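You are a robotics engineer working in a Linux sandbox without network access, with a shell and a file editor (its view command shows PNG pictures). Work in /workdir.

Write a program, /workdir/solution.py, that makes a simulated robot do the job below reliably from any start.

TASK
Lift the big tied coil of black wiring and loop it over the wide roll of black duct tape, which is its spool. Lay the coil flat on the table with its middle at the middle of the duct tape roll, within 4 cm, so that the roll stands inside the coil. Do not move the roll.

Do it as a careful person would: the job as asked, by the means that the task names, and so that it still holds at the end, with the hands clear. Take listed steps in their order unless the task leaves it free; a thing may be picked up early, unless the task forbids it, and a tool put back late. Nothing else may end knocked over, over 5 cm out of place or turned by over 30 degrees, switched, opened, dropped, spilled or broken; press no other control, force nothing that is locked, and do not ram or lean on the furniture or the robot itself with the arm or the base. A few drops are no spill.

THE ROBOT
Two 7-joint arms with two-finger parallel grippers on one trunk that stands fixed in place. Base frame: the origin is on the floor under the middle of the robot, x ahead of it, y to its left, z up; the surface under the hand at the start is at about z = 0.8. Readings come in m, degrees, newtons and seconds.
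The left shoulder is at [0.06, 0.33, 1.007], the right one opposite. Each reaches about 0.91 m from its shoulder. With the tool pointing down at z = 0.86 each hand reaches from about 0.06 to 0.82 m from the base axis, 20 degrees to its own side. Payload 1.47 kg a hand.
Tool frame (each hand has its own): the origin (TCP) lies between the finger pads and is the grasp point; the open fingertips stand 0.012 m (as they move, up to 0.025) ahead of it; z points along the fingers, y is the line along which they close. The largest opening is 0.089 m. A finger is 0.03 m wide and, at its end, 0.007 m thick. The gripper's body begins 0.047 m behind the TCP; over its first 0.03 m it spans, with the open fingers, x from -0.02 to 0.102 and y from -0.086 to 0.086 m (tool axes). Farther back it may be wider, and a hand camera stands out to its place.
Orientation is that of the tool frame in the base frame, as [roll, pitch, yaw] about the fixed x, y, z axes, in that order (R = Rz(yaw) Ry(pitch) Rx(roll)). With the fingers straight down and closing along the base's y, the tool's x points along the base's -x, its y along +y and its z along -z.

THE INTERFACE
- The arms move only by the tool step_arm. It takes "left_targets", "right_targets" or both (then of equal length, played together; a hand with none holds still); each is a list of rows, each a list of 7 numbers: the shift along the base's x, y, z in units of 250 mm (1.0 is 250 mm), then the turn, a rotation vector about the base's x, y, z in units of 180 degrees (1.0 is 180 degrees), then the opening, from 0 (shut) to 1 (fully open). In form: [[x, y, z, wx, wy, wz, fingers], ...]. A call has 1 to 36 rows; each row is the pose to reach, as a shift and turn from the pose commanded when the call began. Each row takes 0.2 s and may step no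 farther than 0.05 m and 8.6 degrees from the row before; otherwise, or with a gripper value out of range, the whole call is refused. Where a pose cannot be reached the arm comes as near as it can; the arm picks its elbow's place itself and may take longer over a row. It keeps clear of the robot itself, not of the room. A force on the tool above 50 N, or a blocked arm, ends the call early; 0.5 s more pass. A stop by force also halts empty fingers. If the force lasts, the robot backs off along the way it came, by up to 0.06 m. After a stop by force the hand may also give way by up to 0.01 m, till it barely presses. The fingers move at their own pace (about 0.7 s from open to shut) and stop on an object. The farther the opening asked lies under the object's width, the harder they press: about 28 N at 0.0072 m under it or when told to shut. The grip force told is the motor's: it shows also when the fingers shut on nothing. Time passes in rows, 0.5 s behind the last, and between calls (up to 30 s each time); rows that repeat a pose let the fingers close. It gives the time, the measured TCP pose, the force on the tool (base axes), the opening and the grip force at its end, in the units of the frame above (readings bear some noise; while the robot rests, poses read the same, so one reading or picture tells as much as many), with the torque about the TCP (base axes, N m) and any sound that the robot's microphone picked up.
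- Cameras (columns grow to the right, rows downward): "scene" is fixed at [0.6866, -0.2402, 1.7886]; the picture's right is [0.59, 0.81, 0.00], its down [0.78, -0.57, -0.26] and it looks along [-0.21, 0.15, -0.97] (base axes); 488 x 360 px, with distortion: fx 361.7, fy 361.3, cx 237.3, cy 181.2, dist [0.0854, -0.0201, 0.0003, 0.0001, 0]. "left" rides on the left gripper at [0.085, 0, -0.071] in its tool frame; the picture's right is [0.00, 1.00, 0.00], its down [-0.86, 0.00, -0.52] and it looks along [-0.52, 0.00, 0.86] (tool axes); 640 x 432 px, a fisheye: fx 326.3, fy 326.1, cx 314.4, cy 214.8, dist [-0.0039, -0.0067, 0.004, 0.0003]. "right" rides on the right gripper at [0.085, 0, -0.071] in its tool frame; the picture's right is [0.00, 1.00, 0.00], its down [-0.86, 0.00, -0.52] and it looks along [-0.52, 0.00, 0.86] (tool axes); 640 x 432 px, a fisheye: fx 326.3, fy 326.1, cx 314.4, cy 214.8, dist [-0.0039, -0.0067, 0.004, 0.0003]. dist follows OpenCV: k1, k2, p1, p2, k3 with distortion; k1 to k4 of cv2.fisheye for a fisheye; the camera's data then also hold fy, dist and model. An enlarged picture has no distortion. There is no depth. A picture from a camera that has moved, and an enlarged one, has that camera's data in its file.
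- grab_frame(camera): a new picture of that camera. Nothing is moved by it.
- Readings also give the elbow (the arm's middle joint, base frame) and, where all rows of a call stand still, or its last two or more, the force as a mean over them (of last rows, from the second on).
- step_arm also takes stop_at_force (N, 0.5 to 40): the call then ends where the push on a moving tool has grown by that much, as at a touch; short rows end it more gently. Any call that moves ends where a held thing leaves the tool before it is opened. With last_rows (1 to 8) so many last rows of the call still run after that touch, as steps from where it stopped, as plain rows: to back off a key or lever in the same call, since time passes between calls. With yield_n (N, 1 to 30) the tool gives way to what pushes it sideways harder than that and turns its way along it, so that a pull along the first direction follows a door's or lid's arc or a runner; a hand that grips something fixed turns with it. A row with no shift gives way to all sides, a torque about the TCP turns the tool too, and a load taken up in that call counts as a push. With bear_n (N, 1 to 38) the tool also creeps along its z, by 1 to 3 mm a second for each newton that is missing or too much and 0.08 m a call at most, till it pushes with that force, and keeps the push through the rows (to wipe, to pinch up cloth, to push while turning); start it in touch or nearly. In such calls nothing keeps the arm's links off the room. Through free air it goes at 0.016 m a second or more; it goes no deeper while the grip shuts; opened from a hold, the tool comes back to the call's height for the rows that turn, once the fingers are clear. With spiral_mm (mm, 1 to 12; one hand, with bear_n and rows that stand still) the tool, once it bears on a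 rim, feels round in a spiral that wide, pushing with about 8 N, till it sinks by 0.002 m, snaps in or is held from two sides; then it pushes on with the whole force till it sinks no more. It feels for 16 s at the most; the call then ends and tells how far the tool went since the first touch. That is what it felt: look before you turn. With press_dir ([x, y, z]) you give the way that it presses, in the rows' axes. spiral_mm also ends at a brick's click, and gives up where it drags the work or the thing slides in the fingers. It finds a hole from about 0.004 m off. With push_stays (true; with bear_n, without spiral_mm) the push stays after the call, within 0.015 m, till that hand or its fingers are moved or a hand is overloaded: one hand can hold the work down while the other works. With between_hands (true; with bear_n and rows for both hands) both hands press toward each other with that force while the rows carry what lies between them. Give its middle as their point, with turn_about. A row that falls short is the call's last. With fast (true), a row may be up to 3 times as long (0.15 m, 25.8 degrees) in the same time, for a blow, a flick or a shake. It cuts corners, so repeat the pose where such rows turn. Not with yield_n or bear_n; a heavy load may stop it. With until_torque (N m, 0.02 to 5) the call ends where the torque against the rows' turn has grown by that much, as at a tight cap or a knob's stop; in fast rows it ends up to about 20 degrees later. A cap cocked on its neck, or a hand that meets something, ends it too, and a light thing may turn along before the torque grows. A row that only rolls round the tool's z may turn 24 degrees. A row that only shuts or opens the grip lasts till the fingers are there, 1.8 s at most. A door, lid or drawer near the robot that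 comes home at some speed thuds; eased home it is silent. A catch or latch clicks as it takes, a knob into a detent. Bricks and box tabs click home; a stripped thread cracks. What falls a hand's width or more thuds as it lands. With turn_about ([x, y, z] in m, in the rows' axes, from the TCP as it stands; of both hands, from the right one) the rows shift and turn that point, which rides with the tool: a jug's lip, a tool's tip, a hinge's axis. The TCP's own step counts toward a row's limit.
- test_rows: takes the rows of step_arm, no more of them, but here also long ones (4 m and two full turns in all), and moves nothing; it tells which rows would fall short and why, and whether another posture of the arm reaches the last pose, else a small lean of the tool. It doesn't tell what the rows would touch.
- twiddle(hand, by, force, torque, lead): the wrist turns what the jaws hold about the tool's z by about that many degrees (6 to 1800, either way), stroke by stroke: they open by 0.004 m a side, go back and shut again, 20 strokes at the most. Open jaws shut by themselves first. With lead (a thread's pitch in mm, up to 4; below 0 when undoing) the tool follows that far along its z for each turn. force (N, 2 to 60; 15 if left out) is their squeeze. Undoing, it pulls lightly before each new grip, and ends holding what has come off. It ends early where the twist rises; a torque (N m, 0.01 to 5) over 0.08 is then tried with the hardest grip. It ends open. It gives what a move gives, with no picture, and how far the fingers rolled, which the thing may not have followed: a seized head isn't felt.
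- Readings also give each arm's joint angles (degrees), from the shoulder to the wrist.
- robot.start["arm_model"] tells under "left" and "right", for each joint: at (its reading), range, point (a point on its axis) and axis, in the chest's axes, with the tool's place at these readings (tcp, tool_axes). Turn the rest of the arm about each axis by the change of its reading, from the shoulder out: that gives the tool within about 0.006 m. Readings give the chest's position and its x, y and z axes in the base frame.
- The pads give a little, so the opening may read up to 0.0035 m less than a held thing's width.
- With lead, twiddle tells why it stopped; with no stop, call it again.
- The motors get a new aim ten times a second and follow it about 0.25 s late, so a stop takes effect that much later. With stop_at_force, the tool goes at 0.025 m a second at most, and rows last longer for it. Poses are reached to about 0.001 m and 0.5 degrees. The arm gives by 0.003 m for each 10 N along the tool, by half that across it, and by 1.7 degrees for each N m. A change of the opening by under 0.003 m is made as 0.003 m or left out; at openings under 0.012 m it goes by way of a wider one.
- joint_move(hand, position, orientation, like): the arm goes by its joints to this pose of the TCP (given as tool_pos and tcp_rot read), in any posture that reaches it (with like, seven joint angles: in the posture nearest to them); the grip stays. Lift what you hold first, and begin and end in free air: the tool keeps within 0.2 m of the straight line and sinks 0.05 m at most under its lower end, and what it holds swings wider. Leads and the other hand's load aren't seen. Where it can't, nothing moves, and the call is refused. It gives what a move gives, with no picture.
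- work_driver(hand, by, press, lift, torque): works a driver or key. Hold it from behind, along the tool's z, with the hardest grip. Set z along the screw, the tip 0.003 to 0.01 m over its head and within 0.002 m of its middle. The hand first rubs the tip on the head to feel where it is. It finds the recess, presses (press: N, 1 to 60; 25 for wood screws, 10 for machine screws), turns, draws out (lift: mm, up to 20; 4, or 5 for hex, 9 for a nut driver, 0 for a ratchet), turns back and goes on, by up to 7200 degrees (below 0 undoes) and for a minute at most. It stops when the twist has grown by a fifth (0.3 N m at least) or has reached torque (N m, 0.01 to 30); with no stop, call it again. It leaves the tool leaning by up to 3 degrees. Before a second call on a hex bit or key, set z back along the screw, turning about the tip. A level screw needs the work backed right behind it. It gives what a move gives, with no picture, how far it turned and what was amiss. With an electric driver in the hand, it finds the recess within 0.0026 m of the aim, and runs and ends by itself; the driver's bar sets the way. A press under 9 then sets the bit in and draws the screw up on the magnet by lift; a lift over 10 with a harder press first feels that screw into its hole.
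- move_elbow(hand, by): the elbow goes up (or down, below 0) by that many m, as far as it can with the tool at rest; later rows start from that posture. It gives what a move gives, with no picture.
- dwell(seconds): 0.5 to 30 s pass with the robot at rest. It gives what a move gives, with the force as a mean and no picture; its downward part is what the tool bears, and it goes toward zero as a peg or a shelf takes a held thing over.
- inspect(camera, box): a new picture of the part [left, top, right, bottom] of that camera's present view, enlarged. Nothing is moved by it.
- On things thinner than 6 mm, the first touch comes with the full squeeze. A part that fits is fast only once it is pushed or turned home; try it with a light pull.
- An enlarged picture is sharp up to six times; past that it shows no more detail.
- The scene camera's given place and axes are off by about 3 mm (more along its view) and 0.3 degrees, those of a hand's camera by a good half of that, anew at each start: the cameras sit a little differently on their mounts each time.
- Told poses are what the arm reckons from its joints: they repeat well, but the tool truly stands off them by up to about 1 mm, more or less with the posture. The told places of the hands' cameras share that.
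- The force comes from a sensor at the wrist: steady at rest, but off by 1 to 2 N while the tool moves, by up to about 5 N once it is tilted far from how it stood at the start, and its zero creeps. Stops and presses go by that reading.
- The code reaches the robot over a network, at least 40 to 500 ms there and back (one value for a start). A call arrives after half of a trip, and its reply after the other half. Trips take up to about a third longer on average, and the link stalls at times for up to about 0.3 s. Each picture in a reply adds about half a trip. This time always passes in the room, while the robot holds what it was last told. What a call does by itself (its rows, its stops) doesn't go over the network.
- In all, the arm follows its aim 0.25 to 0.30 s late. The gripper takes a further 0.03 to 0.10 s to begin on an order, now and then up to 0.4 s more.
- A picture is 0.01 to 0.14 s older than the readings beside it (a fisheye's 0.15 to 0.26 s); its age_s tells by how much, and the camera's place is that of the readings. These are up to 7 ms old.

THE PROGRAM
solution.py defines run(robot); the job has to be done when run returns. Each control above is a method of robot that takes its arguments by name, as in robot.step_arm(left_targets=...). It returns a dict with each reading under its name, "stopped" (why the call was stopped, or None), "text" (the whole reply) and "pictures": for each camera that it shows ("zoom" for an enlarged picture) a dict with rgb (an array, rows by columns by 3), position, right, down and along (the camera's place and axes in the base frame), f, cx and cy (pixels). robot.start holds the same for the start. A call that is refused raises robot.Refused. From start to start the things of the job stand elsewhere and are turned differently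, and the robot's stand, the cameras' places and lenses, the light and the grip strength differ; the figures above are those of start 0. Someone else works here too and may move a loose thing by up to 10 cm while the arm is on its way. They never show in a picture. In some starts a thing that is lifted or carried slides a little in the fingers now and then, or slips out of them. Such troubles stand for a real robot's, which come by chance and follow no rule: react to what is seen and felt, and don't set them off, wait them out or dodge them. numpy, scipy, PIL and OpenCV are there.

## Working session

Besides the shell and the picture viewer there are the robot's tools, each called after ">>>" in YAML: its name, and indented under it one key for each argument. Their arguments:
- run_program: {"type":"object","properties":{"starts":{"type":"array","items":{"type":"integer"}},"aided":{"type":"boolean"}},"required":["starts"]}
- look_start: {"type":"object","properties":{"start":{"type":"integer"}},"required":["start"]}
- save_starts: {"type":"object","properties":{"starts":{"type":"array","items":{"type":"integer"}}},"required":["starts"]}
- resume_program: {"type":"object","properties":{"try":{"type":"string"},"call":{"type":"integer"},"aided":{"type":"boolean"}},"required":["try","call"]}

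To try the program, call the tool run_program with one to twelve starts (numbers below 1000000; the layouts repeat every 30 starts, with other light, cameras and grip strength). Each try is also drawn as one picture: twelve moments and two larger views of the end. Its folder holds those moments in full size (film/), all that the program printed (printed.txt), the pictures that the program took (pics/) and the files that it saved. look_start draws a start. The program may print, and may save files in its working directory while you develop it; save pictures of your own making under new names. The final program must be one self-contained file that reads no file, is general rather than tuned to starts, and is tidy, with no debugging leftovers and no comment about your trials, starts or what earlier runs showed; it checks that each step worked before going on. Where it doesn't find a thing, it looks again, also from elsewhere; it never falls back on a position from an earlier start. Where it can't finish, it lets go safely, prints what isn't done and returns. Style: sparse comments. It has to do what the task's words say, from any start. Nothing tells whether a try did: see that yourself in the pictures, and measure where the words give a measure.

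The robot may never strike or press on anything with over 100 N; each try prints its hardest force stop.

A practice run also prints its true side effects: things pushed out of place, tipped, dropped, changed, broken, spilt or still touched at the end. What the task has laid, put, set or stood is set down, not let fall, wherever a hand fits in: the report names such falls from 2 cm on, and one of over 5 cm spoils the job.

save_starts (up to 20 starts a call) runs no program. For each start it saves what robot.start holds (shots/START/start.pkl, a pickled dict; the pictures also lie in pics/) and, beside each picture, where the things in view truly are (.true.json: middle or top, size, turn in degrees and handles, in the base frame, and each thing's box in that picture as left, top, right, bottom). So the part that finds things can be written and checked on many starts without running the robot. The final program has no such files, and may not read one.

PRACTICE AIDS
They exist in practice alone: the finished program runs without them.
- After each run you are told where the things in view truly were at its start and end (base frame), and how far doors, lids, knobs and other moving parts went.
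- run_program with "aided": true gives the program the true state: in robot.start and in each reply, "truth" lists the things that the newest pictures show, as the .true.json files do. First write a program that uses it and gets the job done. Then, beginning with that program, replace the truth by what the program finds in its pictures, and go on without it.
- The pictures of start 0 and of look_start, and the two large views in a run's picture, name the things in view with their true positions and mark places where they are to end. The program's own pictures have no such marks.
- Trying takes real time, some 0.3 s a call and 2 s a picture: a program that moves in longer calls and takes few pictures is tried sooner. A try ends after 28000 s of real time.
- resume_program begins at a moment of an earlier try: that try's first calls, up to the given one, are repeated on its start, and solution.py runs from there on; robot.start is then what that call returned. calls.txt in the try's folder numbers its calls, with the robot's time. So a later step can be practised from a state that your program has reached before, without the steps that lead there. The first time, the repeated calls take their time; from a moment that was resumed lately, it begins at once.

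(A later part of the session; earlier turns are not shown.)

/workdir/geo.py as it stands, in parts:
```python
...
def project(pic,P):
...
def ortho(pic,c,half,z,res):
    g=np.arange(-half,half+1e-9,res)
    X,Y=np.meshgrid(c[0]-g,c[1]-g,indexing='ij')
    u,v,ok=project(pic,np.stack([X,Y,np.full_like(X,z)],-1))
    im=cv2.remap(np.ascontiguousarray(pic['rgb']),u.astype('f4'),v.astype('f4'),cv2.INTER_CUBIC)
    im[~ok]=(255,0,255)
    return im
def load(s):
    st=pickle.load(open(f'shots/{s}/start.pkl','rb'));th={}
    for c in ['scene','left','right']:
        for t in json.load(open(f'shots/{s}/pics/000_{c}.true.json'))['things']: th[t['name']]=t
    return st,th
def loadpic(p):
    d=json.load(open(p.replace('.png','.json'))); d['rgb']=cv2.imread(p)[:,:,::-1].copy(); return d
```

View /workdir/pics/a.png

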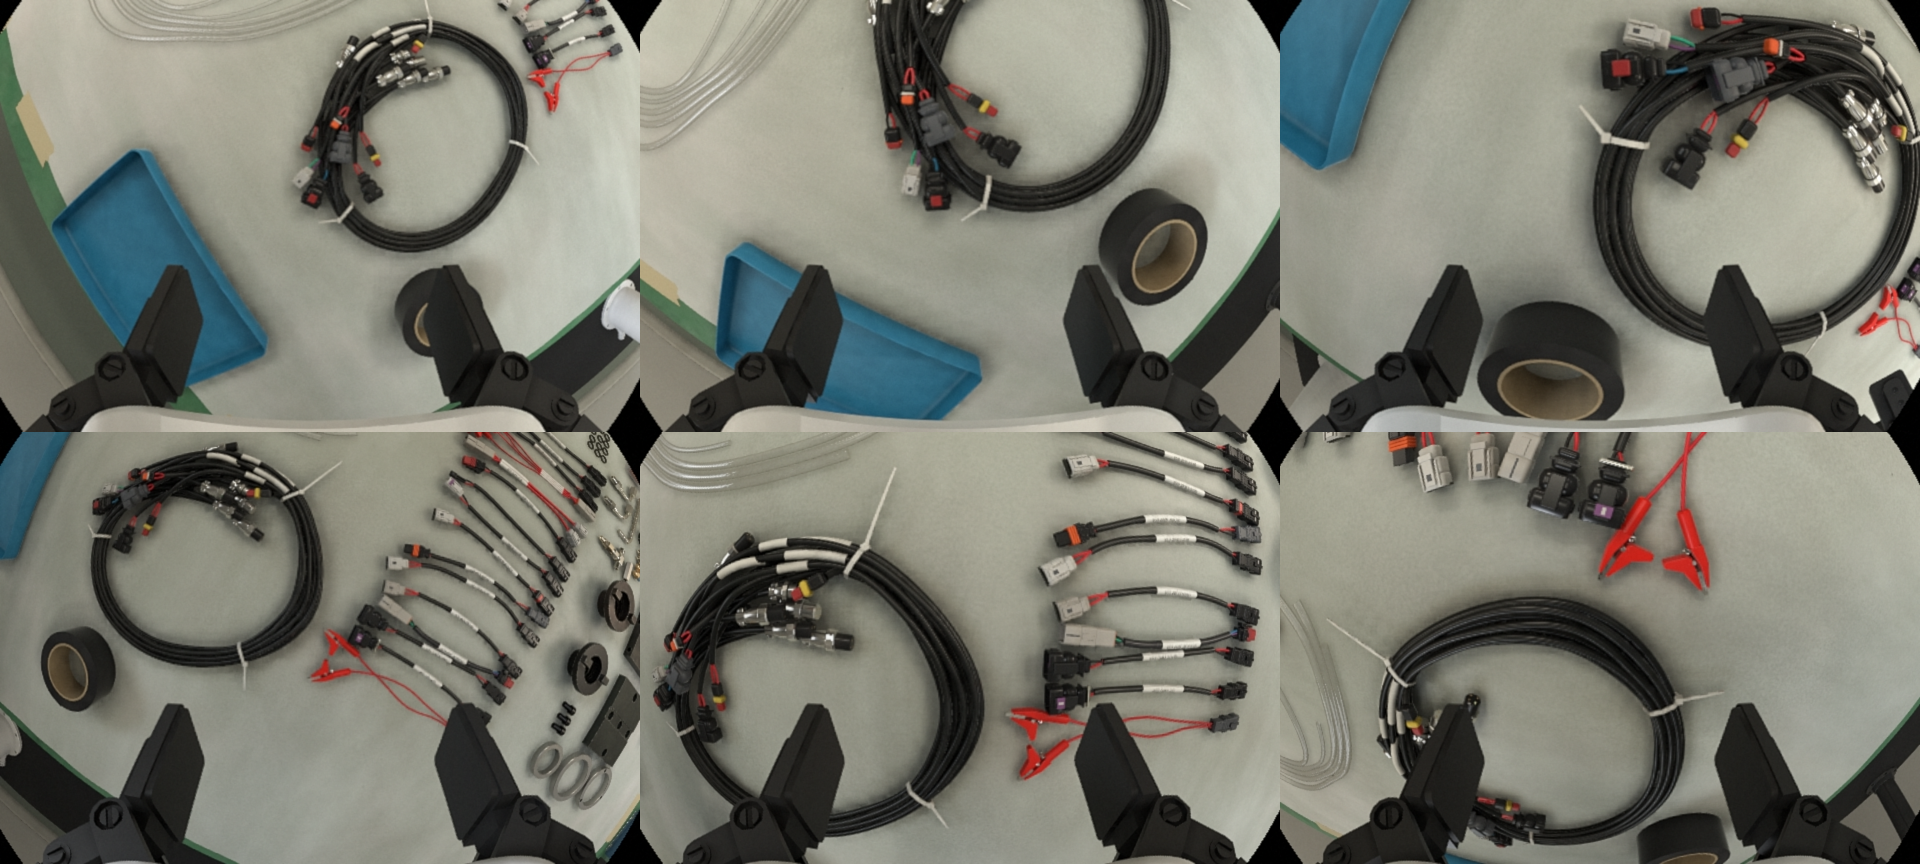

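```bash
cd /workdir; cat > calib.py <<'E'
from geo import *
import glob
from scipy.ndimage import uniform_filter1d
from scipy.interpolate import CubicSpline
A=np.arange(0,360,5)
TA=[0,20,30,40,50,70,90,110,120,130,155,165,180,195,210,225,240,255,270,285,300,315,330,345,360]
TR=[.136,.132,.131,.132,.134,.142,.149,.1507,.1485,.144,.1307,.1255,.119,.114,.1135,.117,.124,.131,.139,.1418,.141,.1415,.142,.139,.136]
r=np.interp(A,TA,TR);z=np.full(72,0.014)
data=[]
for s,c in [(4,[.65,.0055]),(5,[.65,-.0446]),(16,[.65,.0055])]:
    for f in sorted(glob.glob(f'runs/007_start{s}/pics/*t.png')): data.append((loadpic(f),np.array([c[0]-.024,c[1]-.014,.8])))
def samp(p,P):
    u,v,ok=project(p,P);sh=u.shape
    g=cv2.remap(p['g'],u.reshape(sh[0],-1).astype('f4'),v.reshape(sh[0],-1).astype('f4'),1).reshape(sh)
    return np.where(ok,g,np.nan)
for p,c in data:
    p['g']=p['rgb'].mean(2).astype('f4');p['lvl']=np.percentile(p['g'],70)
if __name__=='__main__':
  S=np.arange(-0.026,0.0261,0.00025)
  for it in range(3):
    e=np.stack([np.cos(np.radians(A)),np.sin(np.radians(A)),0*A],1)
    P=e*r[:,None];P[:,2]=z
    T=np.roll(P,-1,0)-np.roll(P,1,0)
    eq=[[] for _ in A]
    for p,c in data:
        n=np.cross(T,P+c-p['position']);n/=np.linalg.norm(n,axis=1)[:,None]
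        g=samp(p,(P+c)[:,None]+n[:,None]*S[:,None])
        for i in range(72):
            if np.isnan(g[i]).any(): continue
            ins=np.median(g[i,70:140]);o1,o2=g[i,:16].mean(),g[i,-16:].mean()
            if min(o1,o2)<0.6*p['lvl'] or ins>0.4*p['lvl']: continue
            k1=np.nonzero(g[i]<ins+.35*(o1-ins))[0][0];k2=np.nonzero(g[i]<ins+.35*(o2-ins))[0][-1]
            eq[i].append((n[i]@e[i],n[i,2],(S[k1]+S[k2])/2,S[k2]-S[k1]))
    for i in range(72):
        if not 105<=A[i]<=325 or len(eq[i])<8: continue
        E=np.array(eq[i]);w=np.ones(len(E))
        for _ in range(5):
            x=np.linalg.lstsq(E[:,:2]*w[:,None],E[:,2]*w,rcond=None)[0];res=E[:,:2]@x-E[:,2];w=1/np.sqrt(1+(res/0.002)**2)
        r[i]+=x[0];z[i]+=x[1]
        if it==2: print(A[i],len(E),'r %.1f z %.1f rms %.1f  w %.1f..%.1f..%.1f'%(r[i]*1e3,z[i]*1e3,res.std()*1e3,*np.percentile(E[:,3]*1e3,[5,50,95])))
  # visual hull
  g=np.arange(-0.2,0.2,0.001);X,Y=np.meshgrid(-g,-g,indexing='ij');ims=[]
  for zz in (0.008,0.018,0.028):
    st=[]
    for p,c in data:
        im=ortho(p,c,0.2,0.8+zz,0.000625).astype('f4');bad=(im==(255,0,255)).all(2);im*=170/p['lvl'];im[bad]=np.nan;st.append(im)
    im=np.clip(np.nanmedian(st,0),0,255);im=(255*(im/255)**.7).astype('u1')
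    for k in range(-10,11):
        q=320+k*32;col=(255,0,0) if k==0 else (0,160,160) if k%5 else (0,0,255)
        im[q%641,::3]=col;im[::3,q%641]=col
    ims.append(im)
  cv2.imwrite('pics/o.png',np.hstack(ims)[:,:,::-1])
E
python3 calib.py 2>&1 | grep -v Warn
```

```text
110 32 r 151.4 z 7.4 rms 2.5  w 21.4..23.4..25.9
115 42 r 151.3 z 7.3 rms 2.3  w 21.0..23.5..26.5
120 45 r 150.5 z 6.9 rms 2.3  w 21.1..24.0..26.0
125 45 r 149.3 z 6.6 rms 2.4  w 21.5..24.3..27.1
130 47 r 147.6 z 6.2 rms 2.2  w 21.8..25.3..27.4
135 42 r 145.6 z 6.0 rms 2.3  w 21.8..25.3..27.2
140 38 r 143.4 z 6.1 rms 2.3  w 22.0..24.8..27.0
145 38 r 141.0 z 5.6 rms 2.3  w 22.3..24.8..26.6
150 38 r 138.8 z 5.2 rms 2.1  w 22.0..24.6..26.3
155 38 r 136.3 z 5.0 rms 2.0  w 22.2..24.3..26.3
160 38 r 134.6 z 3.8 rms 2.3  w 22.7..24.1..27.8
165 40 r 132.0 z 4.4 rms 2.0  w 22.5..24.0..26.8
170 41 r 129.7 z 4.2 rms 1.9  w 22.5..24.0..27.0
175 39 r 127.6 z 4.2 rms 2.0  w 22.5..24.5..28.0
180 36 r 125.9 z 4.2 rms 1.9  w 22.8..24.9..28.8
185 36 r 123.8 z 4.5 rms 1.7  w 23.0..25.3..27.8
190 36 r 122.4 z 4.5 rms 1.7  w 22.9..25.5..28.0
195 42 r 121.4 z 4.7 rms 1.9  w 23.3..25.8..28.2
200 42 r 120.6 z 4.7 rms 1.8  w 23.3..25.8..27.7
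205 42 r 120.1 z 4.4 rms 1.7  w 22.3..25.5..27.5
210 42 r 120.3 z 4.9 rms 1.7  w 22.0..25.0..27.2
215 42 r 120.9 z 4.8 rms 1.7  w 21.8..24.5..26.3
220 43 r 122.1 z 5.3 rms 1.6  w 21.5..23.8..26.0
225 46 r 123.7 z 5.0 rms 1.6  w 21.8..23.4..25.9
230 40 r 125.2 z 5.1 rms 1.4  w 21.7..23.3..25.8
235 33 r 127.6 z 4.6 rms 1.6  w 19.7..22.5..27.0
240 31 r 129.6 z 3.2 rms 1.7  w 16.8..24.5..26.1
245 43 r 131.4 z 4.1 rms 1.6  w 21.0..25.5..27.5
250 44 r 133.6 z 3.7 rms 1.6  w 21.3..27.0..29.5
255 41 r 135.9 z 3.3 rms 1.7  w 22.3..28.8..31.8
260 37 r 138.2 z 3.6 rms 2.0  w 25.2..31.3..33.1
265 40 r 140.7 z 3.2 rms 1.7  w 21.7..29.1..34.3
270 38 r 142.7 z 4.9 rms 1.8  w 26.5..32.4..34.5
275 36 r 143.8 z 3.3 rms 1.8  w 26.0..32.1..34.8
280 37 r 143.9 z 3.4 rms 1.6  w 26.2..31.0..34.0
285 39 r 143.4 z 4.0 rms 1.6  w 24.7..29.5..33.3
290 39 r 142.6 z 3.8 rms 1.6  w 23.0..29.0..32.0
295 32 r 141.6 z 5.2 rms 1.7  w 22.8..28.9..30.6
300 27 r 141.2 z 5.8 rms 1.6  w 23.9..27.0..28.4
305 28 r 140.8 z 5.5 rms 1.8  w 22.9..25.8..27.0
310 27 r 140.4 z 5.3 rms 1.9  w 21.7..24.8..27.0
315 27 r 140.1 z 5.8 rms 2.3  w 21.8..23.8..26.5
320 21 r 140.8 z 4.1 rms 2.1  w 22.0..23.3..25.0
325 18 r 140.4 z 3.1 rms 1.9  w 23.6..24.6..34.0
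```

View /workdir/pics/o.png

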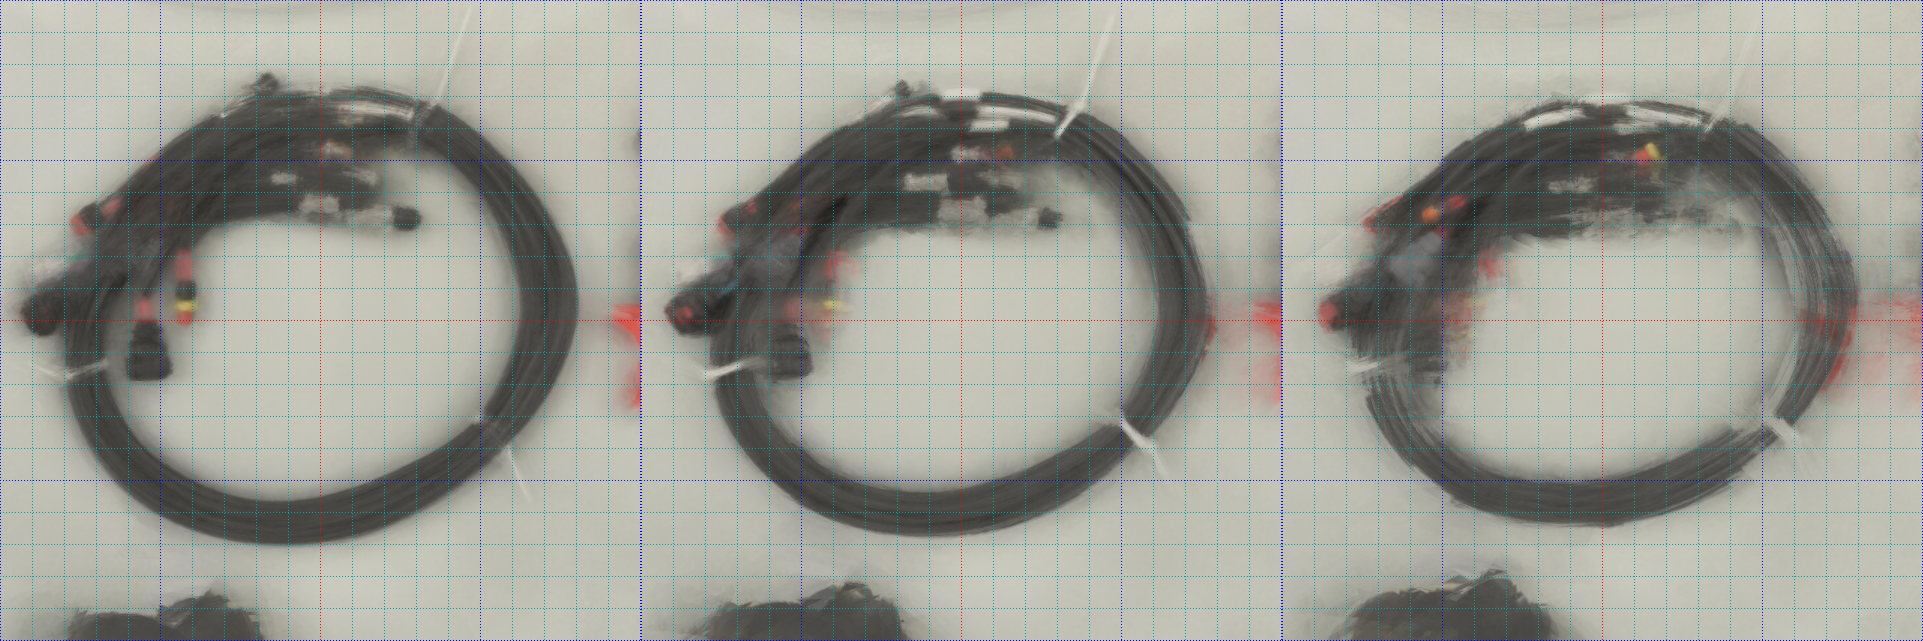

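```bash
cd /workdir; cat > calib2.py <<'E'
from calib import *
import scipy.sparse as sp
from scipy.sparse.linalg import lsqr
data=[]
for s,c in [(4,[.65,.0055]),(5,[.65,-.0446]),(16,[.65,.0055])]:
    for f in sorted(glob.glob(f'runs/007_start{s}/pics/*.png')):
        if 'scene' not in f: data.append((loadpic(f),np.array([c[0]-.024,c[1]-.014,.8]),(s,f.split('_')[-1][:-4])))
for s in range(40):
    st,th=load(s);t=th['wiring loom']
    if t['yaw']!=-90 or s in(4,5,16): continue
    c=np.array([t['centre'][0]-.024,round((t['centre'][1]-.005)/.05)*.05+.0054-.014,.8])
    for n,p in st['pictures'].items(): data.append((p,c,(s,n)))
for p,c,_ in data:
    p['g']=p['rgb'].mean(2).astype('f4');p['lvl']=np.percentile(p['g'],70)
cams={k:i for i,k in enumerate(sorted({d[2] for d in data}))}
S=np.arange(-0.028,0.0281,0.00025);z[:]=0.008
e=np.stack([np.cos(np.radians(A)),np.sin(np.radians(A)),0*A],1)
for it in range(3):
    P=e*r[:,None];P[:,2]=z
    T=np.roll(P,-1,0)-np.roll(P,1,0)
    M=[];b=[];N=144+6*len(cams)
    for p,c,k in data:
        d=P+c-p['position'];n=np.cross(T,d);n/=np.linalg.norm(n,axis=1)[:,None]
        Rc=np.array([p['right'],p['down'],p['along']])
        g=samp(p,(P+c)[:,None]+n[:,None]*S[:,None])
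        for i in range(22,66):
            if np.isnan(g[i]).any() or A[i] in (235,240): continue
            ins=np.median(g[i,85:140]);o1,o2=g[i,:16].mean(),g[i,-16:].mean()
            if min(o1,o2)<0.6*p['lvl'] or ins>0.4*p['lvl']: continue
            k1=np.nonzero(g[i]<ins+.4*(o1-ins))[0][0];k2=np.nonzero(g[i]<ins+.4*(o2-ins))[0][-1]
            row=np.zeros(N);row[i]=n[i]@e[i];row[72+i]=n[i,2];j=144+6*cams[k]
            row[j:j+3]=-Rc@n[i];row[j+3:j+6]=Rc@np.cross(d[i],n[i])
            M.append(row);b.append((S[k1]+S[k2])/2)
    M=np.array(M);b=np.array(b);w=np.ones(len(b))
    pr=np.full(N,0.05)
    for k,i in cams.items():
        f=1 if k[1] in('scene','zoom') else 0.55
        pr[144+6*i:150+6*i]=f*np.array([.003,.003,.004,.005,.005,.005])
    for _ in range(4):
        W=M*(w/0.0015)[:,None];x=np.linalg.solve(W.T@W+np.diag(pr**-2),W.T@(b*w/0.0015));res=M@x-b;w=1/np.sqrt(1+(res/0.001)**2)
    r+=x[:72];z+=x[72:144]
    print(len(b),np.median(abs(res)))
print([(int(a),round(float(q)*1e3,1),round(float(h)*1e3,1)) for a,q,h in zip(A,r,z) if 110<=a<=325])
for k,i in cams.items():
    if k[0] in (4,5,16): print(k,np.round(x[144+6*i:150+6*i]*1e3,1))
from scipy.spatial.transform import Rotation as Rot
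ims=[]
for zz in (0.008,0.02):
    st=[]
    for p,c,k in data:
        if k[0] not in (4,5,16) or p['position'][2]<1.05: continue
        p=dict(p);Rc=np.array([p['right'],p['down'],p['along']]);q=x[144+6*cams[k]:][:6]
        p['position']=p['position']+Rc.T@q[:3];p['right'],p['down'],p['along']=Rot.from_rotvec(-Rc.T@q[3:]).apply(Rc)
        im=ortho(p,c,0.2,0.8+zz,0.0005).astype('f4');bad=(im==(255,0,255)).all(2);im*=170/p['lvl'];im[bad]=np.nan;st.append(im)
    im=np.clip(np.nanmedian(st,0),0,255);im=(255*(im/255)**.7).astype('u1')
    for k in range(-10,11):
        q=400+k*40;col=(255,0,0) if k==0 else (0,160,160) if k%5 else (0,0,255)
        im[q,::3]=col;im[::3,q]=col
    cv2.circle(im,(400-18,400+10),115,(0,255,0),1)
    ims.append(im)
cv2.imwrite('pics/o.png',np.hstack(ims)[:,:,::-1])
E
python3 calib2.py 2>&1 | grep -v Warn
```

```text
4575 0.0002643758135008386
4998 0.0003042032666819363
5007 0.0003034428097953919
[(110, 150.1, 6.3), (115, 150.0, 5.9), (120, 149.4, 5.5), (125, 148.3, 5.4), (130, 146.8, 5.1), (135, 145.0, 5.1), (140, 143.0, 5.1), (145, 140.9, 5.0), (150, 138.7, 4.8), (155, 136.5, 4.8), (160, 134.2, 4.5), (165, 132.0, 4.6), (170, 129.9, 4.3), (175, 128.0, 4.2), (180, 126.2, 3.9), (185, 124.5, 3.8), (190, 123.0, 3.9), (195, 121.8, 4.3), (200, 120.8, 4.7), (205, 120.5, 4.8), (210, 120.6, 5.2), (215, 121.2, 5.5), (220, 122.4, 5.7), (225, 124.0, 5.7), (230, 125.7, 6.2), (235, 121.7, 8.0), (240, 124.0, 8.0), (245, 131.3, 6.4), (250, 133.8, 6.2), (255, 136.1, 6.3), (260, 138.4, 6.0), (265, 140.7, 5.4), (270, 142.5, 5.2), (275, 143.5, 5.1), (280, 143.4, 5.0), (285, 142.6, 5.4), (290, 141.6, 5.7), (295, 140.8, 6.2), (300, 140.2, 5.9), (305, 139.7, 6.2), (310, 139.3, 6.1), (315, 139.2, 5.6), (320, 139.1, 5.2), (325, 138.6, 4.3)]
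(4, 'left') [ 1.7 -0.4 -4.7 -0.5 -1.   3.7]
(4, 'right') [-1.3 -0.7  5.7 -0.6 -0.   6.1]
(4, 'zoom') [ 0.6  0.7  2.3  2.3 -1.4 -0.7]
(5, 'left') [-2.9  2.9 -2.6 -0.6 -2.3 -4.9]
(5, 'right') [-0.5  0.8  3.5 -1.   1.5 -3.1]
(5, 'zoom') [-0.  -0.8 -1.1 -1.9  0.1  0.2]
(16, 'left') [ 0.3  1.  -0.8 -1.5  1.1 -0.5]
(16, 'right') [-2.   1.5  2.1 -0.4  0.3  0.1]
(16, 'zoom') [ 0.1  1.3  2.3  3.8 -1.3  0.7]
```

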